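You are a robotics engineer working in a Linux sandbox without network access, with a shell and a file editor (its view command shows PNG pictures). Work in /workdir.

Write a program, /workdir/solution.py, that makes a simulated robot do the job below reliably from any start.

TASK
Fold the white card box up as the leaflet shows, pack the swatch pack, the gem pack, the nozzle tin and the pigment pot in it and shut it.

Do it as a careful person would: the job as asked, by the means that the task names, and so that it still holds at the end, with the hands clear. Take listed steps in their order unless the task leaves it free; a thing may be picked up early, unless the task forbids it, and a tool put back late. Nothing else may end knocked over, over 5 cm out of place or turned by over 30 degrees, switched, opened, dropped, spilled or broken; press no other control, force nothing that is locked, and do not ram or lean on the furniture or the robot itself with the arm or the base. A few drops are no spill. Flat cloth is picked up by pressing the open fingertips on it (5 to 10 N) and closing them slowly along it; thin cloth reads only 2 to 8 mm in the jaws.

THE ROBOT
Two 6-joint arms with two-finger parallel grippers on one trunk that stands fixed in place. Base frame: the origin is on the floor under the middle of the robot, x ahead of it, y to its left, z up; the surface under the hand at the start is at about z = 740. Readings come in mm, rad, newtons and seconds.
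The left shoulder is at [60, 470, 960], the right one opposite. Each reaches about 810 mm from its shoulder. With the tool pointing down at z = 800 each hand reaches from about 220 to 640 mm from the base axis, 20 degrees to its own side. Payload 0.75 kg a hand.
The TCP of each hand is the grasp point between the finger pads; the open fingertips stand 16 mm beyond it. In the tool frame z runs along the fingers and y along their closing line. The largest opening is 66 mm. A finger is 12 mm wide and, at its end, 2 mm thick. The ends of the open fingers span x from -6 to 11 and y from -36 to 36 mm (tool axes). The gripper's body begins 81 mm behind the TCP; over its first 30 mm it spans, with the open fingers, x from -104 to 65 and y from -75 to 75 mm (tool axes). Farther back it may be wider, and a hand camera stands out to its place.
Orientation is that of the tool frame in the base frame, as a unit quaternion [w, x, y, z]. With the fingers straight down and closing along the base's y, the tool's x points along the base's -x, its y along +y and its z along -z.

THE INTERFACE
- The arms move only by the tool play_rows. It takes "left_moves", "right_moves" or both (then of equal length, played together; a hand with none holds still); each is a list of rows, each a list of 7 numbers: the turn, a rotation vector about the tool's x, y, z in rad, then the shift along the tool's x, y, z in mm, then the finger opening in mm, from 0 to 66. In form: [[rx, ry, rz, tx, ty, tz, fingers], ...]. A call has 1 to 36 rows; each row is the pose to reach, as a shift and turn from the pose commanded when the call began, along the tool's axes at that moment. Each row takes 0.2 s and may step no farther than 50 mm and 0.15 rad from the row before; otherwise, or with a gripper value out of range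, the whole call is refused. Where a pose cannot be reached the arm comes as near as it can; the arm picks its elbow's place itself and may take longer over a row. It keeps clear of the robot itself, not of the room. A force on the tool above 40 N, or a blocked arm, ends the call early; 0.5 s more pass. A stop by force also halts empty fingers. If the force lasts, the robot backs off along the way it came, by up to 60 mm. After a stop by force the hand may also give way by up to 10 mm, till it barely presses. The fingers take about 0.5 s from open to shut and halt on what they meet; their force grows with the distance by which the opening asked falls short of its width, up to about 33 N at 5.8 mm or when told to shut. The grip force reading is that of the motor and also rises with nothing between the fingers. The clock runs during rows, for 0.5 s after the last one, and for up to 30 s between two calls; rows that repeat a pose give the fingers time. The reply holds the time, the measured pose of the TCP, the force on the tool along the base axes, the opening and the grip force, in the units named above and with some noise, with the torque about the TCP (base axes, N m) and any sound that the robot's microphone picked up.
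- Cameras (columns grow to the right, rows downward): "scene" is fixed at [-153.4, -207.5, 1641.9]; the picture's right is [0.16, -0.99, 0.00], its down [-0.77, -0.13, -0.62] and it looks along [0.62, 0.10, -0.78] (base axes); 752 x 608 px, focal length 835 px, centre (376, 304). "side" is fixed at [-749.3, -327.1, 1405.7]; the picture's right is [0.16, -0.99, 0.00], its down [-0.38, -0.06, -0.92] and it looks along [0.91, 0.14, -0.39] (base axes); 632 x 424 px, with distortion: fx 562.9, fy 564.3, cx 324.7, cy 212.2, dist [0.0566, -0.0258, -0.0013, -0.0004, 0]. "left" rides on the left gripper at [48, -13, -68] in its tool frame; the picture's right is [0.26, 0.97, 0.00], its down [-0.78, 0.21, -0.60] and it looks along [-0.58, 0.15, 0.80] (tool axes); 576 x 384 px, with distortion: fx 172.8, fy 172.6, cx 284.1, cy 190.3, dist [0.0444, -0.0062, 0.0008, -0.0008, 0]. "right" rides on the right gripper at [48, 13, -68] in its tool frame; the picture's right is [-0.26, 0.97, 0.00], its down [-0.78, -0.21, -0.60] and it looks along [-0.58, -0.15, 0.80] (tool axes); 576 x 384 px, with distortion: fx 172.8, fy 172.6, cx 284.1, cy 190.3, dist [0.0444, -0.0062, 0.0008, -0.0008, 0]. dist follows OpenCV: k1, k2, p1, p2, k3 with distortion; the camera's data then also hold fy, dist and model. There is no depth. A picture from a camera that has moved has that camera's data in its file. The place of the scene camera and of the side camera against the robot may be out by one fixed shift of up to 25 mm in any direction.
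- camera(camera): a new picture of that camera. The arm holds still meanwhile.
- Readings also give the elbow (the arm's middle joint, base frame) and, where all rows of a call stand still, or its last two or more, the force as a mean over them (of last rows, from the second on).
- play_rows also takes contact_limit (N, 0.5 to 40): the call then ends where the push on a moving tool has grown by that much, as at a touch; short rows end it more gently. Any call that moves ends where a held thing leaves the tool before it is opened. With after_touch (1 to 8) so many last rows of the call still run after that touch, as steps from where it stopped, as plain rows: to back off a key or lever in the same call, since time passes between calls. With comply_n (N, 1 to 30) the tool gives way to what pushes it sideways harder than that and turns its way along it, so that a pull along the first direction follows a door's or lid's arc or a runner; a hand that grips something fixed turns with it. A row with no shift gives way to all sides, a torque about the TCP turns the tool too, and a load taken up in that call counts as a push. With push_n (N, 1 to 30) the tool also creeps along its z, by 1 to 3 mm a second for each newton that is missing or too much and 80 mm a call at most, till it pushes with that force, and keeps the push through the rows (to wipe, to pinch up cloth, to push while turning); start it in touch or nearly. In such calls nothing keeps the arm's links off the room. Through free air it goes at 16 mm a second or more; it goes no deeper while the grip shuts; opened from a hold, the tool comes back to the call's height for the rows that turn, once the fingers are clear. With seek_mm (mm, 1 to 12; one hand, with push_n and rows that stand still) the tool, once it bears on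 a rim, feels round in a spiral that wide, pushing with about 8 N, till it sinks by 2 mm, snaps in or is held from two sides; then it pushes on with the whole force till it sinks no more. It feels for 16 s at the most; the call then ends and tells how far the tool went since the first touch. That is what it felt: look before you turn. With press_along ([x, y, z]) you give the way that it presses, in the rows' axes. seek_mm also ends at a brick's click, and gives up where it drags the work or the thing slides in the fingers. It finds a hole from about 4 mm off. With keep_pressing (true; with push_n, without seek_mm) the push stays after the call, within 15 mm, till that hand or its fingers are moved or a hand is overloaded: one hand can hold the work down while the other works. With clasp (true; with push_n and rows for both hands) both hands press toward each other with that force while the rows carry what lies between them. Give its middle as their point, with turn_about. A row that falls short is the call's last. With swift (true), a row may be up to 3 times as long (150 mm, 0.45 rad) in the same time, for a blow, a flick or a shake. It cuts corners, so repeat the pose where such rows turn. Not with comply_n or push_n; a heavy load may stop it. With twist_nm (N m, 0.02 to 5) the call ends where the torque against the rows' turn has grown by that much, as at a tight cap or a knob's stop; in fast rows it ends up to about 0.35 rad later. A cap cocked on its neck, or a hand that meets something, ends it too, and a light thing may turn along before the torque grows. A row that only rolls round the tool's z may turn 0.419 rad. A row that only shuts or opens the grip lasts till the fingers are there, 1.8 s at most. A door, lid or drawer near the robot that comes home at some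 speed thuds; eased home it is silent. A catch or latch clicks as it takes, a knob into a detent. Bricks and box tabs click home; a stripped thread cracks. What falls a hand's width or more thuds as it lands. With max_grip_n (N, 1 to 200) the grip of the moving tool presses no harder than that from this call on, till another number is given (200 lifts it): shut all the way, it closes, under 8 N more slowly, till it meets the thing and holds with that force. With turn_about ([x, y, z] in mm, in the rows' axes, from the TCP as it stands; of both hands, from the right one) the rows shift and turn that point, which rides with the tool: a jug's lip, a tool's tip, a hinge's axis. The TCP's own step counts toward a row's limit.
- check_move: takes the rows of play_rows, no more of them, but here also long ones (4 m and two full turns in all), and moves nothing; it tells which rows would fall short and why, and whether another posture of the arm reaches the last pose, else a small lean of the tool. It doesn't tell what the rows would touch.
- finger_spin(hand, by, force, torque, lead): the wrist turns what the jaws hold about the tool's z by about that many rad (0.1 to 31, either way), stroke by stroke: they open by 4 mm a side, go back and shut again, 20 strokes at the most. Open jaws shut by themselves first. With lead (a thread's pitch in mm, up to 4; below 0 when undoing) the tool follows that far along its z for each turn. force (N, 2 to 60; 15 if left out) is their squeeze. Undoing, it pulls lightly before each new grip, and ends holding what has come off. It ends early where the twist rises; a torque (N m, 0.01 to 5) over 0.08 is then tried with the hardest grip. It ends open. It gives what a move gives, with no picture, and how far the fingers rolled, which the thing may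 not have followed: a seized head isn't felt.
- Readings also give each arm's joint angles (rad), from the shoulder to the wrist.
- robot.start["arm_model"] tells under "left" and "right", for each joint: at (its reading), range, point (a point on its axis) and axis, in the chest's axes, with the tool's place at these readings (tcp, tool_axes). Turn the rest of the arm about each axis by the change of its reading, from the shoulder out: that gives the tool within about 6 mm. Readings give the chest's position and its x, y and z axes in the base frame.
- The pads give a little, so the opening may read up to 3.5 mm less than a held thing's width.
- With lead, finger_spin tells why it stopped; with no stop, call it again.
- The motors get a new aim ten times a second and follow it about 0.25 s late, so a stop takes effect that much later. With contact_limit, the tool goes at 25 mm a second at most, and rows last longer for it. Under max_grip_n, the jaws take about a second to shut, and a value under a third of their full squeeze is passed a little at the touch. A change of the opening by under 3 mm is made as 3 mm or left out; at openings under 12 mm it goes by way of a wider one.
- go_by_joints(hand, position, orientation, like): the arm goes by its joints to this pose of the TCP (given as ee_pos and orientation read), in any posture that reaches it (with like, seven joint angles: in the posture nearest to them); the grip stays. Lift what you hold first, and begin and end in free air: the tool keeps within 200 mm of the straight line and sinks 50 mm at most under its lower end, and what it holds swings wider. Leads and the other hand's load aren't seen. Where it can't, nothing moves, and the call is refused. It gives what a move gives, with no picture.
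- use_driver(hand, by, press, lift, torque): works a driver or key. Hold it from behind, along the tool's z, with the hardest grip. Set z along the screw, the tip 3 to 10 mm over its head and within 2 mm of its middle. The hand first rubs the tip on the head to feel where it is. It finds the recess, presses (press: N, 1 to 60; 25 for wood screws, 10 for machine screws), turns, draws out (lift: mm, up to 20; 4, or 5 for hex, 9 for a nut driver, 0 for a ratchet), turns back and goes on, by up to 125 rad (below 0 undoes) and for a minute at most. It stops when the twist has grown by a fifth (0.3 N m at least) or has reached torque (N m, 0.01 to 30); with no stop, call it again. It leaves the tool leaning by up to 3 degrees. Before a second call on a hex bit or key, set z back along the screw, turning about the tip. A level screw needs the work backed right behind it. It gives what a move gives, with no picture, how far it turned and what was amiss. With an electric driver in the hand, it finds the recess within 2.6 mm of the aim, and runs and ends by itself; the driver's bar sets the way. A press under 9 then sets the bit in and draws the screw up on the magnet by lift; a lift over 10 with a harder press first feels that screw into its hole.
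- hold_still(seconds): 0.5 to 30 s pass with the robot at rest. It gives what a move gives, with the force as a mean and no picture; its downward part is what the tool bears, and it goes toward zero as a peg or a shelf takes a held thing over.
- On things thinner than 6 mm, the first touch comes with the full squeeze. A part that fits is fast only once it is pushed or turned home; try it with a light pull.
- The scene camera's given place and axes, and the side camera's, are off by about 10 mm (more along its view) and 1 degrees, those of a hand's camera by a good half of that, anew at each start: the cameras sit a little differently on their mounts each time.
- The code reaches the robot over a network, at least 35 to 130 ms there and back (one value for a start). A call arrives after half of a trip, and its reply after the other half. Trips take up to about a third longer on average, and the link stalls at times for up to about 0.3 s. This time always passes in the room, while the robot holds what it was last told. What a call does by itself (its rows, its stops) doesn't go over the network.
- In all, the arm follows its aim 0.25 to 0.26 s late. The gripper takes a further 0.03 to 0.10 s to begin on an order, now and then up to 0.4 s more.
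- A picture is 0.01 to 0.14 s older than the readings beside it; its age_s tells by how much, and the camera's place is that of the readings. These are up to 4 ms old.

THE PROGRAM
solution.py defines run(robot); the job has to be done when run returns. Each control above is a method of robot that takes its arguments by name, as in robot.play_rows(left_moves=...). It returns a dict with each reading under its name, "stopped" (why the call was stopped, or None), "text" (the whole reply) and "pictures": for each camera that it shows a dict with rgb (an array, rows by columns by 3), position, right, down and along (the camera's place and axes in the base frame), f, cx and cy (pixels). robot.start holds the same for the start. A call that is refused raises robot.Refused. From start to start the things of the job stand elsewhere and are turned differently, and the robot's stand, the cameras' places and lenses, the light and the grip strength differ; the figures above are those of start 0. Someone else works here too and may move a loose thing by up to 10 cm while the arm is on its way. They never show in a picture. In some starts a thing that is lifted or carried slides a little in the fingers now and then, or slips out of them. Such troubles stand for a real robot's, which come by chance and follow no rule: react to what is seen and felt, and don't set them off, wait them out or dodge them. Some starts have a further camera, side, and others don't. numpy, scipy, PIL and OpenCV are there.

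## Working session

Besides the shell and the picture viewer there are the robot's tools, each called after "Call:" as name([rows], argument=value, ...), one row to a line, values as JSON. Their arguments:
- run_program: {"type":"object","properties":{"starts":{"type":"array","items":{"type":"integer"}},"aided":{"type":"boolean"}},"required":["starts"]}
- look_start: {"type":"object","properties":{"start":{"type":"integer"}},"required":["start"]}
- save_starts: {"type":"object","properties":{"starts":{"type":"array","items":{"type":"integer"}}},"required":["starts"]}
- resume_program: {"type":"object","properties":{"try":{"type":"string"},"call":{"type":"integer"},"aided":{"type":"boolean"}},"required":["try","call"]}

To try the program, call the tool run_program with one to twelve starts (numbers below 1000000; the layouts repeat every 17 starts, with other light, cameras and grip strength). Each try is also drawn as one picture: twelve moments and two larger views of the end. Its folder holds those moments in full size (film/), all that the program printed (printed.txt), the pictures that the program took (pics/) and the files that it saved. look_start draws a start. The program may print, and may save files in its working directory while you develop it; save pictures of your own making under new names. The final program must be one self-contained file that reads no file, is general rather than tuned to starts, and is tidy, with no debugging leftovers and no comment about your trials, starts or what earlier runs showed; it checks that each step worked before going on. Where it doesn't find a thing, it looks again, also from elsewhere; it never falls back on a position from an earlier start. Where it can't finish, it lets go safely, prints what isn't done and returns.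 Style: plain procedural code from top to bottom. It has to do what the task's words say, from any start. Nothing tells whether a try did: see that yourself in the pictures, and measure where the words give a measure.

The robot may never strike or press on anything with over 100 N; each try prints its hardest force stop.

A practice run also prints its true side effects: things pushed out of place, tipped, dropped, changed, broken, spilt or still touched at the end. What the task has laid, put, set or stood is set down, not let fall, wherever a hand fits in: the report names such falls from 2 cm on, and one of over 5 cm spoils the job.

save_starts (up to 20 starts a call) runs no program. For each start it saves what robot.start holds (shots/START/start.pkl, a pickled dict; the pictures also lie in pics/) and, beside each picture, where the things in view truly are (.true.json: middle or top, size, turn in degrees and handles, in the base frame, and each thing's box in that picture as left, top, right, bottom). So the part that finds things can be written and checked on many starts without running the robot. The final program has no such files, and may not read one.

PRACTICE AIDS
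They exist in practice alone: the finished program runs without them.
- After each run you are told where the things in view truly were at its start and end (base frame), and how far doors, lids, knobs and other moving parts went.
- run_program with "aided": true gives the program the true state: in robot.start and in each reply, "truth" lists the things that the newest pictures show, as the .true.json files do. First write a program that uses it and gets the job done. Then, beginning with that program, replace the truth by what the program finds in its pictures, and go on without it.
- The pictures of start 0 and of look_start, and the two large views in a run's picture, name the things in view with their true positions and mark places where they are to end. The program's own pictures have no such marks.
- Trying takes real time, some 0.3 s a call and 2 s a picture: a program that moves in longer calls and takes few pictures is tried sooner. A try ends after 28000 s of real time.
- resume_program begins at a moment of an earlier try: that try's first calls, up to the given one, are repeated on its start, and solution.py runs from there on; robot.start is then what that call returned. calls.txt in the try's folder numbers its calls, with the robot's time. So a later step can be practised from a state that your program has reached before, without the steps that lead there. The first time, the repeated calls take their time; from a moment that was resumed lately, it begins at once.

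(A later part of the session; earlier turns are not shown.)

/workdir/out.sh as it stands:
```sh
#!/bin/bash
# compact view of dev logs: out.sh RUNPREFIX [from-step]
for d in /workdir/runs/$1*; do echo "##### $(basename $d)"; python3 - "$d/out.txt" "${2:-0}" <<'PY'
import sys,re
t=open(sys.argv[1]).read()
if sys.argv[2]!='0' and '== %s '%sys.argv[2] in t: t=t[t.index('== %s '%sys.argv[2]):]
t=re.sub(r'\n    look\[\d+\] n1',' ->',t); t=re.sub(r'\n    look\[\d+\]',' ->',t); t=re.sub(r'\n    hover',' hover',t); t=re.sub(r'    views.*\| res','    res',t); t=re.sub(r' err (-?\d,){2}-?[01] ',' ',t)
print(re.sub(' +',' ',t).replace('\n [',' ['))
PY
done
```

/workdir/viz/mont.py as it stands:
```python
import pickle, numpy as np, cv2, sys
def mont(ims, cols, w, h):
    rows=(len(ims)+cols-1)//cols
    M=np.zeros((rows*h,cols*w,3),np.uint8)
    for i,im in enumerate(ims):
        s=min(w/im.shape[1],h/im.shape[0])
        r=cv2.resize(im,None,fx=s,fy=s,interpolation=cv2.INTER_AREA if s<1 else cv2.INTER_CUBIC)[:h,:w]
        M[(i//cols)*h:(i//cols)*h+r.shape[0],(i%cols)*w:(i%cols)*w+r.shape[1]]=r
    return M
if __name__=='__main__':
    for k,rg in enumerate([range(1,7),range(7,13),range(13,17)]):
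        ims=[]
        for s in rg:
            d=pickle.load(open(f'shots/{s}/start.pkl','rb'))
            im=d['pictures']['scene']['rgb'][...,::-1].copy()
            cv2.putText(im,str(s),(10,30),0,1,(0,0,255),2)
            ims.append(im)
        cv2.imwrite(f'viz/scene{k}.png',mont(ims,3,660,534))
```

Call:
run_program(starts=[3,12,5,16,9,14], aided=true)

```text
start 3: the program ran to its end; ended at 700 s after 470 calls; force stops 0; side effects: none; picture: runs/060_start3/film.png
truly, at the start (base frame, mm): white card box middle [378.0, -55.0, 741.0], turned 147.0 degrees; swatch pack middle [516.0, 157.0, 750.0], turned 5.0 degrees; white card box inside top [377.0, -57.0, 743.0], turned 147.0 degrees; gem pack middle [369.0, 270.0, 750.0], turned 121.0 degrees; nozzle tin middle [338.0, 360.0, 750.0], turned 124.0 degrees; pigment pot middle [506.0, 283.0, 751.0], turned -110.0 degrees; white card box right side middle [282.0, 5.0, 741.0], turned to -0.0 degrees (shut 90.0, open 0.0); white card box right back ear middle [227.0, -81.0, 741.0], turned to 0.0 degrees (shut 90.0, open 0.0); white card box right front ear middle [338.0, 92.0, 741.0], turned to -0.0 degrees (shut 90.0, open 0.0); white card box back wall middle [322.0, -143.0, 741.0], turned to -0.0 degrees (shut 90.0, open 0.0); white card box front wall middle [433.0, 32.0, 741.0], turned to -0.0 degrees (shut 90.0, open 0.0); white card box wall top middle [449.0, 57.0, 741.0], turned to -0.0 degrees (shut 90.0, open 0.0); white card box right lid wing middle [181.0, -173.0, 741.0], turned to 0.0 degrees (shut 90.0, open 0.0); white card box inner wall middle [465.0, 82.0, 741.0], turned to -0.0 degrees (shut 90.0, open 0.0); white card box left side middle [473.0, -116.0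, 741.0], turned to -0.0 degrees (shut 90.0, open 0.0); white card box lid middle [269.0, -225.0, 741.0], turned to -0.0 degrees (shut 90.0, open 0.0)
truly, at the end (base frame, mm): white card box middle [403.0, 3.0, 742.0], turned 177.0 degrees; swatch pack middle [545.0, 227.0, 750.0], turned 27.0 degrees; white card box inside top [403.0, 2.0, 743.0], turned 177.0 degrees; gem pack middle [369.0, 270.0, 750.0], turned 121.0 degrees; nozzle tin middle [338.0, 360.0, 750.0], turned 124.0 degrees; pigment pot middle [506.0, 283.0, 751.0], turned -110.0 degrees; white card box back wall middle [398.0, -100.0, 742.0], turned to -0.0 degrees (shut 90.0, open 0.0); white card box lid middle [393.0, -198.0, 741.0], turned to 0.0 degrees (shut 90.0, open 0.0); white card box right back ear middle [285.0, -93.0, 742.0], turned to 0.0 degrees (shut 90.0, open 0.0); white card box left back ear middle [511.0, -105.0, 742.0], turned to 0.0 degrees (shut 90.0, open 0.0); white card box right lid wing middle [291.0, -196.0, 742.0], turned to 0.0 degrees (shut 90.0, open 0.0); white card box left lid wing middle [495.0, -206.0, 742.0], turned to 0.1 degrees (shut 90.0, open 0.0); white card box right side middle [290.0, 9.0, 742.0], turned to 0.0 degrees (shut 90.0, open 0.0); white card box left side middle [516.0, -3.0, 742.0], turned to 0.0 degrees (shut 90.0, open 0.0); white card box lid flap middle [388.0, -291.0, 742.0], turned to 0.0 degrees (shut 90.0, open 0.0); white card box front wall middle [409.0, 106.0, 741.0], turned to -0.0 degrees (shut 90.0, open 0.0)
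truly, parts that move: white card box right side turns from 90 (shut) to 0 (open) degrees: -0 at the start, -0 to -0 on the way, 0 at the end; white card box right back ear turns from 90 (shut) to 0 (open) degrees: 0 at the start, 0 to 0 on the way, 0 at the end; white card box right front ear turns from 90 (shut) to 0 (open) degrees: -0 at the start, -0 to -0 on the way, 0 at the end; white card box back wall turns from 90 (shut) to 0 (open) degrees: -0 at the start, -0 to -0 on the way, -0 at the end; white card box front wall turns from 90 (shut) to 0 (open) degrees: -0 at the start, -0 to -0 on the way, -0 at the end; white card box wall top turns from 90 (shut) to 0 (open) degrees: -0 at the start, -0 to 0.1 on the way, 0.1 at the end; white card box right lid wing turns from 90 (shut) to 0 (open) degrees: 0 at the start, 0 to 0 on the way, 0 at the end; white card box inner wall turns from 90 (shut) to 0 (open) degrees: -0 at the start, -0 to -0 on the way, -0 at the end
ank:1856 < steps:1994 < harness:2013
== fail call 470 t 700

start 12: the program ran to its end; ended at 898 s after 422 calls; force stops 0; side effects: none; picture: runs/060_start12/film.png
truly, at the start (base frame, mm): white card box middle [286.0, -304.0, 741.0], turned 118.0 degrees; swatch pack middle [359.0, -69.0, 750.0], turned -8.0 degrees; white card box inside top [285.0, -305.0, 743.0], turned 118.0 degrees; gem pack middle [521.0, -199.0, 750.0], turned -26.0 degrees; nozzle tin middle [476.0, 36.0, 750.0], turned 62.0 degrees; pigment pot middle [424.0, 100.0, 751.0], turned -35.0 degrees; box leaflet middle [501.0, -502.0, 873.0], turned -149.0 degrees; white card box left front ear middle [429.0, -357.0, 741.0], turned to -0.0 degrees (shut 90.0, open 0.0); white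 card box left side middle [338.0, -404.0, 741.0], turned to -0.0 degrees (shut 90.0, open 0.0); white card box front wall middle [378.0, -256.0, 741.0], turned to -0.0 degrees (shut 90.0, open 0.0); white card box wall top middle [404.0, -242.0, 741.0], turned to -0.0 degrees (shut 90.0, open 0.0); white card box inner wall middle [430.0, -229.0, 741.0], turned to -0.0 degrees (shut 90.0, open 0.0); white card box left back ear middle [247.0, -451.0, 741.0], turned to 0.0 degrees (shut 90.0, open 0.0); white card box back wall middle [195.0, -352.0, 741.0], turned to -0.0 degrees (shut 90.0, open 0.0); white card box right front ear middle [325.0, -156.0, 741.0], turned to -0.0 degrees (shut 90.0, open 0.0); white card box right side middle [234.0, -204.0, 741.0], turned to -0.0 degrees (shut 90.0, open 0.0)
truly, at the end (base frame, mm): white card box middle [387.0, -4.0, 742.0], turned 176.0 degrees; swatch pack middle [642.0, -198.0, 750.0], turned 24.0 degrees; white card box inside top [386.0, -6.0, 743.0], turned 176.0 degrees; gem pack middle [304.0, -799.0, 750.0], turned 37.0 degrees; nozzle tin middle [515.0, 259.0, 750.0], turned 171.0 degrees; pigment pot middle [560.0, 213.0, 751.0], turned -15.0 degrees; white card box right back ear middle [318.0, -73.0, 774.0], turned to 89.5 degrees (shut 90.0, open 0.0); white card box right side middle [294.0, 2.0, 768.0], turned to 76.7 degrees (shut 90.0, open 0.0); white card box right front ear middle [327.0, 75.0, 774.0], turned to 86.6 degrees (shut 90.0, open 0.0); white card box left back ear middle [450.0, -80.0, 777.0], turned to 92.4 degrees (shut 90.0, open 0.0); white card box left front ear middle [460.0, 64.0, 777.0], turned to 90.5 degrees (shut 90.0, open 0.0); white card box left side middle [482.0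, -10.0, 766.0], turned to 69.1 degrees (shut 90.0, open 0.0); white card box back wall middle [380.0, -107.0, 742.0], turned to 0.0 degrees (shut 90.0, open 0.0); white card box front wall middle [393.0, 99.0, 742.0], turned to -0.1 degrees (shut 90.0, open 0.0); white card box wall top middle [395.0, 129.0, 742.0], turned to 0.3 degrees (shut 90.0, open 0.0); white card box inner wall middle [397.0, 158.0, 747.0], turned to 12.0 degrees (shut 90.0, open 0.0)
truly, parts that move: white card box left front ear turns from 90 (shut) to 0 (open) degrees: -0 at the start, -10.7 to 158.8 on the way, 90.5 at the end; white card box left side turns from 90 (shut) to 0 (open) degrees: -0 at the start, -0 to 139.8 on the way, 69.1 at the end; white card box front wall turns from 90 (shut) to 0 (open) degrees: -0 at the start, -0.1 to 0.1 on the way, -0.1 at the end; white card box wall top turns from 90 (shut) to 0 (open) degrees: -0 at the start, -0 to 10.8 on the way, 0.3 at the end; white card box inner wall turns from 90 (shut) to 0 (open) degrees: -0 at the start, -0.1 to 31.9 on the way, 12 at the end; white card box left back ear turns from 90 (shut) to 0 (open) degrees: 0 at the start, -10.6 to 162.4 on the way, 92.4 at the end; white card box back wall turns from 90 (shut) to 0 (open) degrees: -0 at the start, -0 to -0 on the way, 0 at the end; white card box right front ear turns from 90 (shut) to 0 (open) degrees: -0 at the start, -14.3 to 152.7 on the way, 86.6 at the end
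ont:1871 < steps:1994 < harness:2013
== fail call 422 t 898

start 5: the program ran to its end; ended at 689 s after 348 calls; force stops 0; side effects: none; picture: runs/060_start5/film.png
truly, at the start (base frame, mm): white card box middle [487.0, -49.0, 741.0], turned -165.0 degrees; swatch pack middle [616.0, 344.0, 750.0], turned 20.0 degrees; white card box inside top [487.0, -51.0, 743.0], turned -165.0 degrees; gem pack middle [426.0, 211.0, 750.0], turned -109.0 degrees; nozzle tin middle [299.0, 229.0, 750.0], turned -21.0 degrees; pigment pot middle [395.0, 325.0, 751.0], turned -162.0 degrees; white card box right front ear middle [351.0, 20.0, 741.0], turned to -0.0 degrees (shut 90.0, open 0.0); white card box right side middle [378.0, -79.0, 741.0], turned to -0.0 degrees (shut 90.0, open 0.0); white card box right back ear middle [405.0, -178.0, 741.0], turned to 0.0 degrees (shut 90.0, open 0.0); white card box front wall middle [460.0, 51.0, 741.0], turned to -0.0 degrees (shut 90.0, open 0.0); white card box wall top middle [452.0, 79.0, 741.0], turned to -0.0 degrees (shut 90.0, open 0.0); white card box inner wall middle [445.0, 108.0, 741.0], turned to -0.0 degrees (shut 90.0, open 0.0); white card box back wall middle [514.0, -149.0, 741.0], turned to -0.0 degrees (shut 90.0, open 0.0); white card box right lid wing middle [442.0, -273.0, 741.0], turned to 0.0 degrees (shut 90.0, open 0.0); white card box left front ear middle [569.0, 79.0, 741.0], turned to -0.0 degrees (shut 90.0, open 0.0); white card box left side middle [596.0, -20.0, 741.0], turned to -0.0 degrees (shut 90.0, open 0.0)
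truly, at the end (base frame, mm): white card box middle [402.0, -12.0, 742.0], turned 176.0 degrees; swatch pack middle [616.0, 344.0, 750.0], turned 20.0 degrees; white card box inside top [402.0, -14.0, 743.0], turned 176.0 degrees; gem pack middle [502.0, 300.0, 750.0], turned -111.0 degrees; nozzle tin middle [312.0, 279.0, 750.0], turned -16.0 degrees; pigment pot middle [395.0, 325.0, 751.0], turned -162.0 degrees; white card box right front ear middle [334.0, 69.0, 779.0], turned to 82.8 degrees (shut 90.0, open 0.0); white card box left front ear middle [475.0, 55.0, 777.0], turned to 92.2 degrees (shut 90.0, open 0.0); white card box right side middle [303.0, -6.0, 765.0], turned to 62.0 degrees (shut 90.0, open 0.0); white card box front wall middle [409.0, 91.0, 742.0], turned to -0.0 degrees (shut 90.0, open 0.0); white card box left side middle [498.0, -18.0, 767.0], turned to 69.8 degrees (shut 90.0, open 0.0); white card box inner wall middle [412.0, 148.0, 751.0], turned to 21.6 degrees (shut 90.0, open 0.0); white card box wall top middle [411.0, 121.0, 742.0], turned to 0.3 degrees (shut 90.0, open 0.0); white card box right back ear middle [324.0, -83.0, 779.0], turned to 84.6 degrees (shut 90.0, open 0.0); white card box left back ear middle [465.0, -89.0, 777.0], turned to 91.3 degrees (shut 90.0, open 0.0); white card box back wall middle [395.0, -115.0, 742.0], turned to 0.0 degrees (shut 90.0, open 0.0)
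truly, parts that move: white card box right front ear turns from 90 (shut) to 0 (open) degrees: -0 at the start, -0.1 to 146.4 on the way, 82.8 at the end; white card box right side turns from 90 (shut) to 0 (open) degrees: -0 at the start, -0 to 133.9 on the way, 62 at the end; white card box right back ear turns from 90 (shut) to 0 (open) degrees: 0 at the start, 0 to 149.2 on the way, 84.6 at the end; white card box front wall turns from 90 (shut) to 0 (open) degrees: -0 at the start, -0.1 to 0.1 on the way, -0 at the end; white card box wall top turns from 90 (shut) to 0 (open) degrees: -0 at the start, -0 to 10.8 on the way, 0.3 at the end; white card box inner wall turns from 90 (shut) to 0 (open) degrees: -0 at the start, -0.1 to 47 on the way, 21.6 at the end; white card box back wall turns from 90 (shut) to 0 (open) degrees: -0 at the start, -0 to 0.2 on the way, 0 at the end; white card box right lid wing turns from 90 (shut) to 0 (open) degrees: 0 at the start, 0 to 0 on the way, 0 at the end
ont:1871 < steps:1994 < harness:2013
== fail call 348 t 689

start 16: the program ran to its end; ended at 1433 s after 700 calls; force stops 0; side effects: none; picture: runs/060_start16/film.png
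truly, at the start (base frame, mm): white card box middle [436.0, -69.0, 741.0], turned 175.0 degrees; swatch pack middle [414.0, 391.0, 750.0], turned -36.0 degrees; white card box inside top [435.0, -71.0, 743.0], turned 175.0 degrees; gem pack middle [484.0, 255.0, 750.0], turned 94.0 degrees; nozzle tin middle [304.0, 198.0, 750.0], turned -73.0 degrees; pigment pot middle [379.0, 287.0, 751.0], turned 8.0 degrees; white card box inner wall middle [451.0, 92.0, 741.0], turned to -0.0 degrees (shut 90.0, open 0.0); white card box right side middle [323.0, -59.0, 741.0], turned to -0.0 degrees (shut 90.0, open 0.0); white card box right front ear middle [333.0, 43.0, 741.0], turned to -0.0 degrees (shut 90.0, open 0.0); white card box wall top middle [448.0, 63.0, 741.0], turned to -0.0 degrees (shut 90.0, open 0.0); white card box right back ear middle [313.0, -161.0, 741.0], turned to 0.0 degrees (shut 90.0, open 0.0); white card box front wall middle [446.0, 33.0, 741.0], turned to -0.0 degrees (shut 90.0, open 0.0); white card box back wall middle [426.0, -172.0, 741.0], turned to -0.0 degrees (shut 90.0, open 0.0); white card box left front ear middle [558.0, 22.0, 741.0], turned to -0.0 degrees (shut 90.0, open 0.0); white card box right lid wing middle [314.0, -263.0, 741.0], turned to 0.0 degrees (shut 90.0, open 0.0); white card box left side middle [548.0, -80.0, 741.0], turned to -0.0 degrees (shut 90.0, open 0.0)
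truly, at the end (base frame, mm): white card box middle [411.0, -1.0, 741.0], turned 176.0 degrees; swatch pack middle [376.0, -27.0, 753.0], turned 86.0 degrees; white card box inside top [411.0, -3.0, 743.0], turned 176.0 degrees; gem pack middle [444.0, -41.0, 753.0], turned -94.0 degrees; nozzle tin middle [446.0, 24.0, 753.0], turned -8.0 degrees; pigment pot middle [382.0, 33.0, 754.0], turned 120.0 degrees; white card box wall top middle [416.0, 72.0, 795.0], turned to 81.2 degrees (shut 90.0, open 0.0); white card box right front ear middle [359.0, 76.0, 768.0], turned to 89.6 degrees (shut 90.0, open 0.0); white card box front wall middle [416.0, 76.0, 768.0], turned to 89.5 degrees (shut 90.0, open 0.0); white card box right back ear middle [348.0, -70.0, 768.0], turned to 89.5 degrees (shut 90.0, open 0.0)
truly, parts that move: white card box inner wall turns from 90 (shut) to 0 (open) degrees: -0 at the start, -0 to 135.4 on the way, 98 at the end; white card box right side turns from 90 (shut) to 0 (open) degrees: -0 at the start, -0 to 139.5 on the way, 89.8 at the end; white card box right front ear turns from 90 (shut) to 0 (open) degrees: -0 at the start, -10.1 to 154.3 on the way, 89.6 at the end; white card box wall top turns from 90 (shut) to 0 (open) degrees: -0 at the start, -0 to 87.4 on the way, 81.2 at the end; white card box right back ear turns from 90 (shut) to 0 (open) degrees: 0 at the start, -10.1 to 159.2 on the way, 89.5 at the end; white card box front wall turns from 90 (shut) to 0 (open) degrees: -0 at the start, -0.1 to 91.1 on the way, 89.5 at the end; white card box back wall turns from 90 (shut) to 0 (open) degrees: -0 at the start, -0.7 to 90.5 on the way, 87.4 at the end; white card box left front ear turns from 90 (shut) to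 0 (open) degrees: -0 at the start, -11.6 to 162.7 on the way, 89.6 at the end
lid=88/93 W+=96/88 W-=82/88 flap=71/87
== 8 call 699 t 1430

start 9: the program ran to its end; ended at 525 s after 367 calls; force stops 0; side effects: none; picture: runs/060_start9/film.png
truly, at the start (base frame, mm): white card box middle [320.0, -30.0, 741.0], turned -149.0 degrees; swatch pack middle [471.0, 224.0, 750.0], turned -151.0 degrees; white card box inside top [321.0, -32.0, 743.0], turned -149.0 degrees; gem pack middle [252.0, 303.0, 750.0], turned 40.0 degrees; nozzle tin middle [441.0, 327.0, 750.0], turned 110.0 degrees; pigment pot middle [501.0, 134.0, 751.0], turned -10.0 degrees; white card box left side middle [416.0, 29.0, 741.0], turned to -0.0 degrees (shut 90.0, open 0.0); white card box back wall middle [374.0, -119.0, 741.0], turned to -0.0 degrees (shut 90.0, open 0.0); white card box front wall middle [266.0, 58.0, 741.0], turned to -0.0 degrees (shut 90.0, open 0.0); white card box left back ear middle [470.0, -59.0, 741.0], turned to 0.0 degrees (shut 90.0, open 0.0); white card box left front ear middle [363.0, 116.0, 741.0], turned to -0.0 degrees (shut 90.0, open 0.0); white card box wall top middle [250.0, 83.0, 741.0], turned to -0.0 degrees (shut 90.0, open 0.0); white card box right side middle [223.0, -89.0, 741.0], turned to -0.0 degrees (shut 90.0, open 0.0); white card box right back ear middle [277.0, -177.0, 741.0], turned to 0.0 degrees (shut 90.0, open 0.0); white card box inner wall middle [235.0, 108.0, 741.0], turned to -0.0 degrees (shut 90.0, open 0.0); white card box right front ear middle [170.0, -2.0, 741.0], turned to -0.0 degrees (shut 90.0, open 0.0)
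truly, at the end (base frame, mm): white card box middle [320.0, -30.0, 741.0], turned -149.0 degrees; swatch pack middle [471.0, 224.0, 750.0], turned -151.0 degrees; white card box inside top [321.0, -32.0, 743.0], turned -149.0 degrees; gem pack middle [252.0, 303.0, 750.0], turned 40.0 degrees; nozzle tin middle [441.0, 327.0, 750.0], turned 110.0 degrees; pigment pot middle [501.0, 134.0, 751.0], turned -10.0 degrees; white card box right back ear middle [277.0, -177.0, 741.0], turned to 0.0 degrees (shut 90.0, open 0.0); white card box back wall middle [374.0, -119.0, 741.0], turned to -0.0 degrees (shut 90.0, open 0.0); white card box right side middle [223.0, -89.0, 741.0], turned to -0.0 degrees (shut 90.0, open 0.0); white card box right lid wing middle [339.0, -258.0, 741.0], turned to 0.0 degrees (shut 90.0, open 0.0); white card box lid middle [425.0, -202.0, 741.0], turned to 0.0 degrees (shut 90.0, open 0.0); white card box right front ear middle [170.0, -2.0, 741.0], turned to -0.0 degrees (shut 90.0, open 0.0); white card box front wall middle [266.0, 58.0, 741.0], turned to -0.0 degrees (shut 90.0, open 0.0); white card box left back ear middle [470.0, -59.0, 741.0], turned to 0.0 degrees (shut 90.0, open 0.0); white card box left side middle [416.0, 29.0, 741.0], turned to -0.0 degrees (shut 90.0, open 0.0); white card box wall top middle [250.0, 83.0, 741.0], turned to -0.0 degrees (shut 90.0, open 0.0)
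truly, parts that move: white card box left side turns from 90 (shut) to 0 (open) degrees: -0 at the start, -0 to -0 on the way, -0 at the end; white card box back wall turns from 90 (shut) to 0 (open) degrees: -0 at the start, -0 to -0 on the way, -0 at the end; white card box front wall turns from 90 (shut) to 0 (open) degrees: -0 at the start, -0 to -0 on the way, -0 at the end; white card box left back ear turns from 90 (shut) to 0 (open) degrees: 0 at the start, 0 to 0 on the way, 0 at the end; white card box left front ear turns from 90 (shut) to 0 (open) degrees: -0 at the start, -0 to -0 on the way, -0 at the end; white card box wall top turns from 90 (shut) to 0 (open) degrees: -0 at the start, -0 to -0 on the way, -0 at the end; white card box right side turns from 90 (shut) to 0 (open) degrees: -0 at the start, -0 to -0 on the way, -0 at the end; white card box right back ear turns from 90 (shut) to 0 (open) degrees: 0 at the start, 0 to 0 on the way, 0 at the end
ank:1856 < steps:1994 < harness:2013
== fail call 367 t 525

start 14: the program ran to its end; ended at 1128 s after 566 calls; force stops 4, the hardest at 41 N; side effects: none; picture: runs/060_start14/film.png
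truly, at the start (base frame, mm): white card box middle [342.0, -120.0, 741.0], turned 169.0 degrees; swatch pack middle [649.0, 262.0, 750.0], turned -148.0 degrees; white card box inside top [342.0, -121.0, 743.0], turned 169.0 degrees; gem pack middle [554.0, -161.0, 750.0], turned 10.0 degrees; nozzle tin middle [471.0, 156.0, 750.0], turned 85.0 degrees; pigment pot middle [513.0, 97.0, 751.0], turned 121.0 degrees; white card box front wall middle [362.0, -18.0, 741.0], turned to -0.0 degrees (shut 90.0, open 0.0); white card box right side middle [231.0, -98.0, 741.0], turned to -0.0 degrees (shut 90.0, open 0.0); white card box back wall middle [322.0, -221.0, 741.0], turned to -0.0 degrees (shut 90.0, open 0.0); white card box wall top middle [368.0, 11.0, 741.0], turned to -0.0 degrees (shut 90.0, open 0.0); white card box left side middle [453.0, -142.0, 741.0], turned to -0.0 degrees (shut 90.0, open 0.0); white card box inner wall middle [374.0, 40.0, 741.0], turned to -0.0 degrees (shut 90.0, open 0.0); white card box right front ear middle [251.0, 3.0, 741.0], turned to -0.0 degrees (shut 90.0, open 0.0); white card box right back ear middle [212.0, -198.0, 741.0], turned to 0.0 degrees (shut 90.0, open 0.0); white card box left front ear middle [473.0, -41.0, 741.0], turned to -0.0 degrees (shut 90.0, open 0.0); white card box left back ear middle [433.0, -242.0, 741.0], turned to 0.0 degrees (shut 90.0, open 0.0)
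truly, at the end (base frame, mm): white card box middle [393.0, 8.0, 742.0], turned 168.0 degrees; swatch pack middle [649.0, 262.0, 750.0], turned -148.0 degrees; white card box inside top [393.0, 6.0, 743.0], turned 168.0 degrees; gem pack middle [316.0, -639.0, 750.0], turned 58.0 degrees; nozzle tin middle [546.0, 275.0, 750.0], turned 113.0 degrees; pigment pot middle [618.0, 348.0, 751.0], turned -165.0 degrees; white card box right back ear middle [317.0, -52.0, 772.0], turned to 87.1 degrees (shut 90.0, open 0.0); white card box left back ear middle [436.0, -84.0, 771.0], turned to 75.3 degrees (shut 90.0, open 0.0); white card box back wall middle [371.0, -93.0, 742.0], turned to 0.0 degrees (shut 90.0, open 0.0); white card box lid middle [350.0, -189.0, 742.0], turned to -0.0 degrees (shut 90.0, open 0.0); white card box right side middle [305.0, 27.0, 768.0], turned to 81.5 degrees (shut 90.0, open 0.0); white card box right lid wing middle [250.0, -170.0, 742.0], turned to 0.1 degrees (shut 90.0, open 0.0); white card box inner wall middle [418.0, 124.0, 803.0], turned to 63.7 degrees (shut 90.0, open 0.0); white card box left side middle [480.0, -11.0, 768.0], turned to 83.9 degrees (shut 90.0, open 0.0); white card box left lid wing middle [450.0, -214.0, 742.0], turned to 0.1 degrees (shut 90.0, open 0.0); white card box lid flap middle [331.0, -280.0, 742.0], turned to 0.0 degrees (shut 90.0, open 0.0)
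truly, parts that move: white card box front wall turns from 90 (shut) to 0 (open) degrees: -0 at the start, -0.2 to 70.3 on the way, 36.6 at the end; white card box right side turns from 90 (shut) to 0 (open) degrees: -0 at the start, -0 to 140.7 on the way, 81.5 at the end; white card box back wall turns from 90 (shut) to 0 (open) degrees: -0 at the start, -0 to 0.1 on the way, 0 at the end; white card box wall top turns from 90 (shut) to 0 (open) degrees: -0 at the start, -0.1 to 12.6 on the way, 1.3 at the end; white card box left side turns from 90 (shut) to 0 (open) degrees: -0 at the start, -0 to 142 on the way, 83.9 at the end; white card box inner wall turns from 90 (shut) to 0 (open) degrees: -0 at the start, -0 to 109.6 on the way, 63.7 at the end; white card box right front ear turns from 90 (shut) to 0 (open) degrees: -0 at the start, -12.6 to 152 on the way, 86.5 at the end; white card box right back ear turns from 90 (shut) to 0 (open) degrees: 0 at the start, -12.6 to 153.6 on the way, 87.1 at the end
nt:1878 < steps:1994 < harness:2013
== fail call 566 t 1128
```

```bash
cd /workdir && ./out.sh 060 | cut -c1-1700
```

```text
##### 060_start12
 [2] overview 
 res 0.1,0.7,0.8,1.2 z740.1
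 res 0.2,0.9,0.5,1.5,0.6,0.4,0.6,0.7,0.6 z740.1
 items swa 7,-5:1 gem 7,-2:0 noz 8,-5 pig 10,-6 | leaflet 457,-429,740 walls 3
== 1 call 33 t 90 [33] slide_leg  [33] carry_item swatch pack hover r ['7,-4:0'] to 644,-202,740 [50] carry_item gem pack hover r ['6,-5:0'] to 308,-802,740 [64] carry_item nozzle tin hover l ['8,-7'] to 524,254,740 [80] carry_item pigment pot hover l ['9,-5'] to 476,158,740 -> 369,-148,37  [111] slide_leg  [111] carry_item pigment pot hover l ['10,-7'] to 572,206,740 -> 406,-1,84  [149] slide_leg -> 403,5,91 
 res 0.4,1.0,0.5,1.5,0.6,0.7,0.8,0.6,0.7,1.1,0.7,1.1,0.8,0.7,0.7,0.6,0.6 z739.7
== 2 call 193 t 411 [193] nip_up S+ 3 -> 405,2,90 S+=64/64 [219] lay_over S+ 155 -> 411,-0,90 S+=80/80 [236] lay_over S+ 160 -> 418,-3,90 S+=83/84 [251] nip_up S- 3 [251] slide_leg -> 404,-10,87 -> 403,-10,86 S-=64/64 [296] lay_over S- 155 -> 398,-10,86 S-=78/79 [312] lay_over S- 160 -> 389,-7,86 S-=82/82
== 3 call 328 t 673 [328] fold_ear F+ -> 389,-6,86 S+=71/70 F+=87/87 [347] fold_ear F- -> 390,-5,86 S-=71/71 F-=91/91 [364] fold_ear B+ -> 392,-8,86 S+=77/77 B+=91/90 [383] fold_ear B- -> 394,-9,86 S-=69/69 B-=93/92
== 4 call 402 t 854 [402] raise_front  [402] nip_up in 1 36 -> 394,-10,86 fw=3/-0 in=9/12 [421] raise_front  [421] nip_up in 1 36 [421] slide_leg 
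FAIL TypeError("can't multiply sequence by non-int of type 'numpy.bool'") plan_slide:1389 < slide_leg:1415 < attempt:1470 < persist:1484 < slide:1436 < fitted:1460 < pin_down:1521 < nip_up:1532 < raise_front:1640 < attempt:1470 < persist:1484 < fold_front:1871 < steps:1994 < harness:2013
== fail call 422 t 898

##### 060_start14
 [2] overview 
 res 0.8,0.7,1.0,1.0,0.6,0.8 z739.6
 res 0.7,1.4,1.0,0.9,1.0,1.0,1.2,1.0,0.9,1.0,0.5,1.1 z740.1
 items swa 2,7:0 gem 10,8:1 noz 2,3 pig 4,4 | leaflet 488,-326,740 walls 3
== 1 call 31 t 62 [31] slide_leg  [31] carry_item gem pack hover r ['8,6:0'] to 332,-634,740 [49] carry_item nozzle tin hover l ['3,3'] to 548,278,740 [67] carry_item pigment pot hover l ['4,5'] to 620,350,740 -> 401,5,85  [108] slide_leg -> 404,20,85 
 res 0.7,1.3,1.1,0.7,1.3,1.2,1.4,1.0,1.1,1.1,0.7,0.9,0.5,1.3,1.8,1.8,1.2,1.2,1.0,1.3 z740.4
== 2 call 143 t 288 [143] nip_up S+ 3 -> 403,20,84 S+=65/65 [169] lay_over S+ 155 -> 408,18,84 S+=80/81 [186] nip_up S- 3 [186] slide_leg -> 405,6,81 -> 403,8,80 S-=65/64 [232] lay_over S- 155 -> 397,9,80 S-=80/80 [248] lay_over S- 160 -> 389,13,80 S-=83/84
== 3 call 265 t 522 [265] fold_ear F+ -> 390,12,80 S+=67/67 F+=87/86 [284] fold_ear F- -> 390,12,80 S-=76/76 F-=95/95 [304] fold_ear B+ -> 390,10,80 S+=74/74 B+=87/88 [325] fold_ear B- -> 393,8,80 S-=70/70 B-=91/91
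== 4 call 346 t 705 [346] raise_front  [346] nip_up in 1 36 -> 392,7,80 fw=20/-0 in=0/13 [363] raise_front  [363] nip_up in 1 36 -> 389,10,81 fw=7/-0 in=-1/13 [380] raise_front  [380] nip_up in 1 36 -> 389,9,81 F+=94/86 fw=5/-0 in=6/22 [395] raise_front  [395] nip_up in 1 36 -> 391,4,81 fw=3/-0 in=24/31 [411] raise_front -> 388,4,81 err 4,3,2 fw=30/26 in=43/48 [430] lay_over S+ 93 -> 393,4,80 S+=82/82 [447] lay_over S- 93 -> 389,9,80 S-=83/83 B-=76/75 fw=31/25 [463] lock_front 
 ## 476 stopped in row 8 (left hand): the force on the tool passed its limit at 40 N (the readings
Trying again: stopped in row 8 (left hand): the force on the tool passed its limit at 40 N (the readings are from after the stop); the commanded pose is now the measured one -> n2 390,9,80 in=37/60 [489] lock_front 
 ## 501 stopped in row 7 (left hand): the force on the tool passed its limit at 41 N (the readings
Trying again: stopped in row 7 (left hand): the force on the tool passed its limit at 41 N (the readings are from after the stop); the commanded pose is now the measured one -> n2 394,10,79 F-=85/86 fw=34/35 [515] lock_front 
 ## 528 stopped in row 8 (left hand): the force on the tool passed its limit at 40 N (the readings
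Trying again: stopped in row 8 (left hand): the force on the tool passed its limit at 40 N (the readings are from after the stop); the commanded pose is now the measured one -> n2 397,10,79 F-=94/94 top=7/1 in=59/64 [542] lock_front 
 ## 552 stopped in row 8 (left hand): the force on the tool passed its limit at 40 N (the readings
Trying again: stopped in row 8 (left hand): the force on the tool passed its limit at 40 N (the readings are from after the stop); the commanded pose is now the measured one -> n2 399,12,79 in=37/64
FAIL Stuck('the front wall does not lock') fold_front:1878 < steps:1994 < harness:2013
== fail call 566 t 1128

##### 060_start16
 [2] overview 
 res 1.2,0.8,0.8,0.2,0.8 z739.6
 res 2.7,2.6,0.8,1.3,1.3,0.8,2.3,0.7,0.4,1.1,0.9 z739.7
 items swa -4,-4:-1 gem -4,-3:0 noz -3,-2 pig -4,-2 | leaflet 718,-107,740 walls 3
== 1 call 31 t 68 [31] slide_leg  [31] carry_item gem pack hover l ['-2,-3:0'] to 548,302,740 [48] carry_item nozzle tin hover l ['-3,-4'] to 524,470,740 -> 408,-4,91 
 res 3.0,2.9,0.8,1.5,1.4,1.0,2.1,1.1,0.7,1.1,0.9,1.3,1.8,0.7,1.9,1.5,0.7,0.5,0.6 z739.3
== 2 call 106 t 224 [106] nip_up S+ 3 -> 408,-2,92 S+=66/66 [130] lay_over S+ 155 -> 414,-4,92 S+=80/80 [145] nip_up S- 3 [145] slide_leg -> 406,-10,87 -> 405,-9,86 S-=63/64 [191] lay_over S- 155 -> 401,-7,86 S-=80/80
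== 3 call 205 t 419 [205] fold_ear F+ -> 402,-8,86 S+=68/67 F+=88/88 [224] fold_ear F- -> 400,-7,86 S-=73/73 F-=95/93 [243] fold_ear B+ -> 402,-11,86 S+=74/74 B+=94/91 [263] fold_ear B- -> 402,-8,86 S-=73/73 B-=93/93
== 4 call 281 t 600 [281] raise_front  [281] nip_up in 1 36 -> 403,-9,86 fw=15/-0 in=11/12 [296] raise_front -> 403,-9,86 fw=30/28 top=1/4 in=42/41 [317] lay_over S+ 93 -> 407,-9,86 S+=81/81 [331] lay_over S- 93 -> 408,-7,86 S-=80/79 B-=79/79 [346] lock_front 
Trying again: the inner wall does not go down past the ears -> n2 408,-8,86 fw=49/44 top=41/5 in=7/50 [372] lock_front 
Trying again: the inner wall does not go down past the ears -> n2 405,-8,86  [397] lock_front 
 ## 425 heard click, click -> 409,-11,86 S+=89/90 S-=89/90 F-=89/90 fw=90/90 top=86/86 in=93/94
== 5 call 437 t 927 [437] nip_up W+ 3 -> 407,-10,87 W+=66/66 [462] lay_over W+ 162 -> 412,-8,87 W+=88/88 [475] nip_up W- 3 -> 411,-8,87 W-=60/60 [499] lay_over W- 162 -> 407,-8,87 W-=88/88 [514] nip_up flap 3 -> 409,-8,86 flap=67/67 [538] raise_lid -> 408,-8,86 B-=88/87 top=86/81 bw=22/23
== 6 call 561 t 1167 [561] carry_item swatch pack hover l ['-1,-1:0'] to 374,-33,742 -> 410,-9,85 top=86/81 [583] carry_item gem pack hover l ['-3,-1:0'] to 439,-44,742 -> 410,-9,86 top=86/81 [603] carry_item nozzle tin hover l ['-2,-1'] to 444,18,742 -> 409,-9,86 top=86/81 [623] carry_item pigment pot hover l ['-1,-2'] to 380,28,742 -> 409,-9,86 top=86/81
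== 7 call 643 t 1317 [643] shut_lid -> n2 410,-6,86 B+=76/90 top=86/81 in=93/98 lid=89/90 W+=97/88 W-=82/88 flap=68/90 [685] press_lid -> n2 410,-7,86 B+=76/90 top=86/81 in=93/98 lid=88/93 W+=96/88 W-=82/88 flap=71/87
== 8 call 699 t 1430

##### 060_start3
 [2] overview 
 res 0.4,0.5,0.4,0.3,0.5 z740.4
 res 1.7,0.8,0.7,0.4,0.5,1.1,1.1,0.8,1.1,1.3 z738.6
 items swa -4,-1:1 gem -4,0:0 noz -5,-0 pig -3,1 | leaflet 726,54,739 walls 3
== 1 call 31 t 86 [31] slide_leg  [31] carry_item swatch pack hover l ['-3,-0:0'] to 572,398,739
 ## 42 stopped in row 6 (left hand): the held thing left the tool; the commanded pose is now the 
Trying again: stopped in row 6 (left hand): the held thing left the tool; the commanded pose is now the measured one -> 374,-55,58  [50] carry_item swatch pack [52] seek_item swatch pack [52] overview  [68] seek_item swatch pack [68] overview  [84] seek_item swatch pack [84] overview  [100] seek_item swatch pack [100] overview 
Trying again: the swatch pack does not show from close by -> 376,-56,58 -> 400,3,87  [138] slide_leg  [138] carry_item swatch pack [140] seek_item swatch pack [140] overview  [156] seek_item swatch pack [156] overview  [172] seek_item swatch pack [172] overview  [188] seek_item swatch pack [188] overview 
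Trying again: the swatch pack does not show from close by -> 401,2,87  [204] carry_item swatch pack [207] seek_item swatch pack [207] overview  [223] seek_item swatch pack [223] overview  [239] seek_item swatch pack [239] overview  [255] seek_item swatch pack [255] overview 
Trying again: the swatch pack does not show from close by -> 401,2,87  [270] carry_item swatch pack [273] seek_item swatch pack [273] overview  [289] seek_item swatch pack [289] overview  [305] seek_item swatch pack [305] overview  [321] seek_item swatch pack [321] overview 
Trying again: the swatch pack does not show from close by -> 401,3,87  [336] carry_item swatch pack [339] seek_item swatch pack [339] overview  [355] seek_item swatch pack [355] overview  [371] seek_item swatch pack [371] overview  [387] seek_item swatch pack [387] overview 
Trying again: the swatch pack does not show from close by -> 401,3,87  [403] carry_item swatch pack [406] seek_item swatch pack [406] overview  [422] seek_item swatch pack [422] overview  [438] seek_item swatch pack [438] overview  [454] seek_item swatch pack [454] overview 
Trying again: the swatch pack does not show from close by -> 401,3,87 
FAIL Stuck('the swatch pack lies in the way') persist:1487 < clear_way:1326 < slide_leg:1416 < attempt:1470 < persist:1484 < slide:1436 < centre_blank:1856 < steps:1994 < harness:2013
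== fail call 470 t 700

##### 060_start5
 [2] overview 
 res 0.5,0.4,1.0,0.4,0.5,1.2 z739.8
 res 0.5,0.3,1.1,1.2,0.9,1.2,1.1,0.7,1.1,1.3,1.0,1.5 z739.8
 items swa -5,3:0 gem -5,-0:5 noz -5,0 pig -2,1 | leaflet 702,-59,740 walls 3
== 1 call 33 t 78 [33] slide_leg  [33] carry_item gem pack hover l ['-3,2:1'] to 500,302,740 [51] carry_item nozzle tin hover l ['-4,-0'] to 308,278,740 -> 407,3,94 
 res 0.7,0.3,1.0,1.2,1.0,1.2,1.2,0.8,1.1,1.3,1.0,1.4,0.5,1.4,1.3,1.3,0.5,1.3,1.6,1.5 z740.0
== 2 call 106 t 216 [106] nip_up S+ 3 -> 413,-1,94 S+=61/62 [132] lay_over S+ 155 -> 421,-4,94 S+=84/76 [148] nip_up S- 3 [148] slide_leg -> 408,-12,88 -> 407,-12,87 S-=57/57 [199] lay_over S- 155 -> 404,-11,87 S-=78/78 [212] lay_over S- 160 -> 398,-8,87 S-=83/83
== 3 call 226 t 440 [226] fold_ear F+ -> n2 397,-9,87 S+=62/62 F+=82/83 [249] fold_ear F- -> 398,-9,87 S-=72/72 F-=94/92 [267] fold_ear B+ -> 397,-10,87 S+=62/62 B+=85/85 [285] fold_ear B- -> 399,-11,87 S-=70/70 B-=91/92
== 4 call 303 t 618 [303] raise_front  [303] nip_up in 1 36 -> 400,-12,87 fw=4/-0 in=2/12 [321] raise_front  [321] nip_up in 1 36
Trying again: no posture fits to fold the inner wall -> 401,-13,87 fw=6/-0 in=-2/12 [324] raise_front  [324] nip_up in 1 36
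Trying again: no posture fits to fold the inner wall -> 401,-12,87 fw=3/-0 in=8/12 [326] raise_front  [326] nip_up in 1 36
Trying again: no posture fits to fold the inner wall -> 401,-13,87 fw=7/-0 in=-3/12 [328] raise_front  [328] nip_up in 1 36
Trying again: no posture fits to fold the inner wall -> 401,-12,87 fw=2/-0 in=5/12 [330] raise_front  [330] nip_up in 1 36 -> 400,-12,87 fw=7/-0 in=20/22
FAIL Stuck('the front wall does not stay up') persist:1487 < fold_front:1871 < steps:1994 < harness:2013
== fail call 348 t 689

##### 060_start9
 [2] overview 
 res 0.3,1.4,0.3,0.2,0.6 z740.0
 res 0.9,1.4,0.6,0.4,0.7,1.1,1.2,1.1,0.5,0.8,1.0 z739.6
 items swa -1,3:1 gem -4,-1:1 noz -3,2 pig -1,2 | leaflet 646,-49,740 walls 3
== 1 call 33 t 73 [33] slide_leg  [33] carry_item swatch pack [36] seek_item swatch pack [36] overview  [52] seek_item swatch pack [52] overview  [68] seek_item swatch pack [68] overview  [84] seek_item swatch pack [84] overview 
Trying again: the swatch pack does not show from close by -> 320,-30,122  [99] carry_item swatch pack [102] seek_item swatch pack [102] overview  [118] seek_item swatch pack [118] overview  [134] seek_item swatch pack [134] overview  [150] seek_item swatch pack [150] overview 
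Trying again: the swatch pack does not show from close by -> 320,-30,122  [166] carry_item swatch pack [169] seek_item swatch pack [169] overview  [185] seek_item swatch pack [185] overview  [201] seek_item swatch pack [201] overview  [217] seek_item swatch pack [217] overview 
Trying again: the swatch pack does not show from close by -> 320,-30,122  [232] carry_item swatch pack [235] seek_item swatch pack [235] overview  [251] seek_item swatch pack [251] overview  [267] seek_item swatch pack [267] overview  [283] seek_item swatch pack [283] overview 
Trying again: the swatch pack does not show from close by -> 320,-30,122  [299] carry_item swatch pack [302] seek_item swatch pack [302] overview  [318] seek_item swatch pack [318] overview  [334] seek_item swatch pack [334] overview  [350] seek_item swatch pack [350] overview 
Trying again: the swatch pack does not show from close by -> 320,-30,122 
FAIL Stuck('the swatch pack lies in the way') persist:1487 < clear_way:1326 < slide_leg:1416 < attempt:1470 < persist:1484 < slide:1436 < centre_blank:1856 < steps:1994 < harness:2013
== fail call 367 t 525
```

```bash
cd /workdir && cat src/find.py | sed -n 75,140p; cat viz/lg.py; ls runs/060_start9/pics | head -30 | tr '\n' ' '
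```

```text
    normals = max(sides, key=lambda N: np.exp((rim @ N.T - np.percentile(rim @ N.T, 99, axis=0)).clip(None, 0) / 12).sum())
    S.table = np.c_[normals, -np.percentile(rim @ normals.T, 97, axis=0)]
    S.walls = np.array([e - [0, 0, 0, 30] for e in S.table if max(e @ np.r_[shoulder(h), 1] for h in SIDE) < -90]).reshape(-1, 4)
    template = np.zeros((71, 71), np.float32)
    template[30:43, 3:68] = -1
    template[35:43, 9:62] = 1
    poses = match((on_table(GRID) > 12) * (wood < 0.5) * (white > 0.9) * ~box, template, 12)
    L = max(poses, key=lambda L: unit(L[:3, 3] - S.B[:3, 3]) @ L[:3, 0] > 0.3)
    board = [(d, w, max(1.42 * d, 0)) for d in np.arange(-6, 190, 13) for w in np.arange(-220, 221, 22)]
    S.leaflet = apply(L, board + [(d, w, z) for d in range(60, 181, 30) for w in (-220, 220) for z in range(0, int(1.4 * d), 30)])


def on_table(P):
    """How far within the table's edges points lie."""
    return -(P @ S.table[:, :3].T + S.table[:, 3]).max(-1)


def fit_patch(pic, patch, shape):
    """The pose of a shape on the table that covers a patch of a picture, and its doubt in mm (None where it does not fit)."""
    C, spots = camera_pose(pic), np.argwhere(patch)[:, ::-1] + 0.5
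    extent = (spots @ COMPASS.T).max(0) + 0.3
    size = np.mean(extent + np.roll(extent, 12))
    start = GRID.reshape(-1, 3)[np.linalg.norm(project(pic, C, GRID + 15 * UP) - spots.mean(0), axis=-1).argmin()]

    def miss(x):
        return (project(pic, C, apply(box_pose([*x[:3], S.B[2, 3]]), shape)) @ COMPASS.T).max(0) + x[3] - extent
    fits = [solve(miss, x, x, [100, 100, 0.5, 3], 1.0, 6) for x in [np.r_[start[:2], a, 0] for a in (0, 0.8, 1.6, 2.4)]]
    x, _, r = min(fits, key=lambda fit: np.abs(fit[2]).mean())
    if np.abs(np.sort(r)[:18]).mean() < 0.4 + 0.016 * size and r.max() < 2 + 0.2 * size and abs(x[3]) < 1.3 + 0.035 * size and on_table(np.r_[x[:2], 0]) > -20:
        return (np.abs(r).mean() + 0.3 * abs(x[3]) + 0.5) * np.linalg.norm(start - C[:3, 3]) / pic['f'], box_pose([*x[:3], S.B[2, 3]])


def find_item(name, pics):
    """The poses at which the pictures show an item, the surest first."""
    found = []
    for pic in pics:
        clear = np.maximum(pic['open'], pic['colour'].std(2) > 0.15 * pic['colour'].mean(2))
        for shape, colour in [p[1:] for p in PATCHES if p[0] == name]:
            mask = cv2.morphologyEx(colour(*np.moveaxis(pic['colour'], 2, 0)).astype(np.uint8), cv2.MORPH_CLOSE, np.ones((3, 3)))
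            count, parts, stats, _ = cv2.connectedComponentsWithStats(mask)
            whole = [k for k in range(1, count) if 25 < stats[k, 4] < 30000 and clear[parts == k].mean() > 0.8]
            found += [fit_patch(pic, parts == k, shape) for k in sorted(whole, key=lambda k: -stats[k, 4])[:6]]
    return [B for _, B in sorted(filter(None, found), key=lambda f: f[0])]


def find_blank(pics):
    """Find the flat blank in the pictures and keep those that show it as views for the calibration."""
    tried = []
    for B in search_box(pics, 6):
        fits = [see_flat(pic, B) for pic in pics]
        tried.append((sum(max(f.agree - 0.55 * f.count, 0) for f in fits), B, fits))
        if sum(f.agree > max(0.75 * f.count, 250) for f in fits) > 1:
            break
    score, S.B, fits = max(tried, key=lambda t: t[0])
    if score < 40:
        raise Trouble('the flat box is not to be seen')
    S.places, S.views = [place_of(S.B)], []
    keep_views(fits)


def keep_views(fits):
    for f in fits:
        f.place = len(S.places) - 1
        S.views += [f] * bool(f.agree > max(70, 0.55 * f.count))
    return calibrate()
import sys,pickle,glob,json,re
exec(''.join(open('/workdir/src/%s.py'%n).read() for n in 'kin ctl box vis see find plan look task fold job'.split()))
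sys.path.insert(0,'/workdir/viz')
np.set_printoptions(precision=1,suppress=True,linewidth=200)
def fmt(v,d=0): return ','.join('%.*f'%(d,x) for x in v)
def rundir(run): return sorted(glob.glob('/workdir/runs/'+run+'*'))[-1]
def log(run): return {e['n']:e for e in pickle.load(open(rundir(run)+'/log.pkl','rb'))}
def state(run,name): vars(S).update(pickle.load(open(rundir(run)+'/state_%s.pkl'%name,'rb'))[1])
def at(e):
    S.arm={h:SimpleNamespace(**a) for h,a in e['arm'].items()}; S.B,S.ang,S.items,S.fast=e['B'],dict(e['ang']),dict(e['items']),e['fast']; S.reading={**{h+'_grip_width':S.arm[h].grip for h in SIDE},**e['r']}
    for h,a in S.arm.items():
        if h+'_ee_pos' in e['r']: a.q=read_q(e['r'],h)
def trace(run,a,b,hands=None):
    L=log(run); last={}
    for n in range(a,b+1):
        e=L[n]
        if e['call']=='camera': print(n,'camera',e['kw']['camera']); continue
        at(e); Bi=inv(S.B); s='%d %s'%(n,'<'.join(x for x in e['by'][::-1] if x not in('g','<lambda>','play'))[:22])
        for h in hands or SIDE:
            p=apply(Bi@where(h),TIP); w=e['r'].get(h+'_grip_width',0); F=Bi[:3,:3]@e['r'][h+'_wrist_force']
            if h not in last or np.abs(last[h]-np.r_[p,w]).max()>0.4 or hands: s+=' |%s %s miss %s F %s w%.1f/%.0f f%.0f'%(h[0],fmt(p),fmt(p-apply(Bi@aimed(h),TIP),1),fmt(F),w,S.arm[h].grip,e['r'][h+'_finger_force'])
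            last[h]=np.r_[p,w]
        print(s,e['r'].get('heard') or '')
def picture(run,n):
    L=log(run); cams=[k for k in sorted(L) if L[k]['call']=='camera']
    fs=sorted(glob.glob(rundir(run)+'/pics/*.png'),key=lambda f:int(re.search(r'(\d+)_\w+.png',f)[1]))[-len(cams):]
    f=fs[cams.index(n)]; at(L[n]); pic=json.load(open(f[:-4]+'.json')); pic['rgb']=cv2.imread(f)[...,::-1].copy()
    return prepare(pic,L[n]['kw']['camera'])
def overlay(pic,B,angles,tag='',z=2):
    im=cv2.resize(pic['rgb'][...,::-1],None,fx=z,fy=z,interpolation=cv2.INTER_CUBIC); e=edges_seen(pic,camera_pose(pic),frames(B,angles),list(PANELS),2)
    for a,o,n,f in zip(e.at,e.off,e.n,e.found):
        p=(a-o*n)*z; cv2.circle(im,(int(p[0]),int(p[1])),1,(0,200,0) if f and abs(o)<1.3 else (0,0,255),-1)
    cv2.putText(im,tag,(4,20),0,.7,(0,0,255),2); return im
from mont import mont
if __name__=='__main__' and len(sys.argv)>3: trace(sys.argv[1],int(sys.argv[2]),int(sys.argv[3]),sys.argv[4:])
000_left.json 000_left.png 000_right.json 000_right.png 000_scene.json 000_scene.png 000_side.json 000_side.png 004_left.json 004_left.png 007_left.json 007_left.png 009_left.json 009_left.png 012_right.json 012_right.png 015_right.json 015_right.png 017_right.json 017_right.png 022_left.json 022_left.png 026_left.json 026_left.png 030_left.json 030_left.png 036_right.json 036_right.png 039_right.json 039_right.png 
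```

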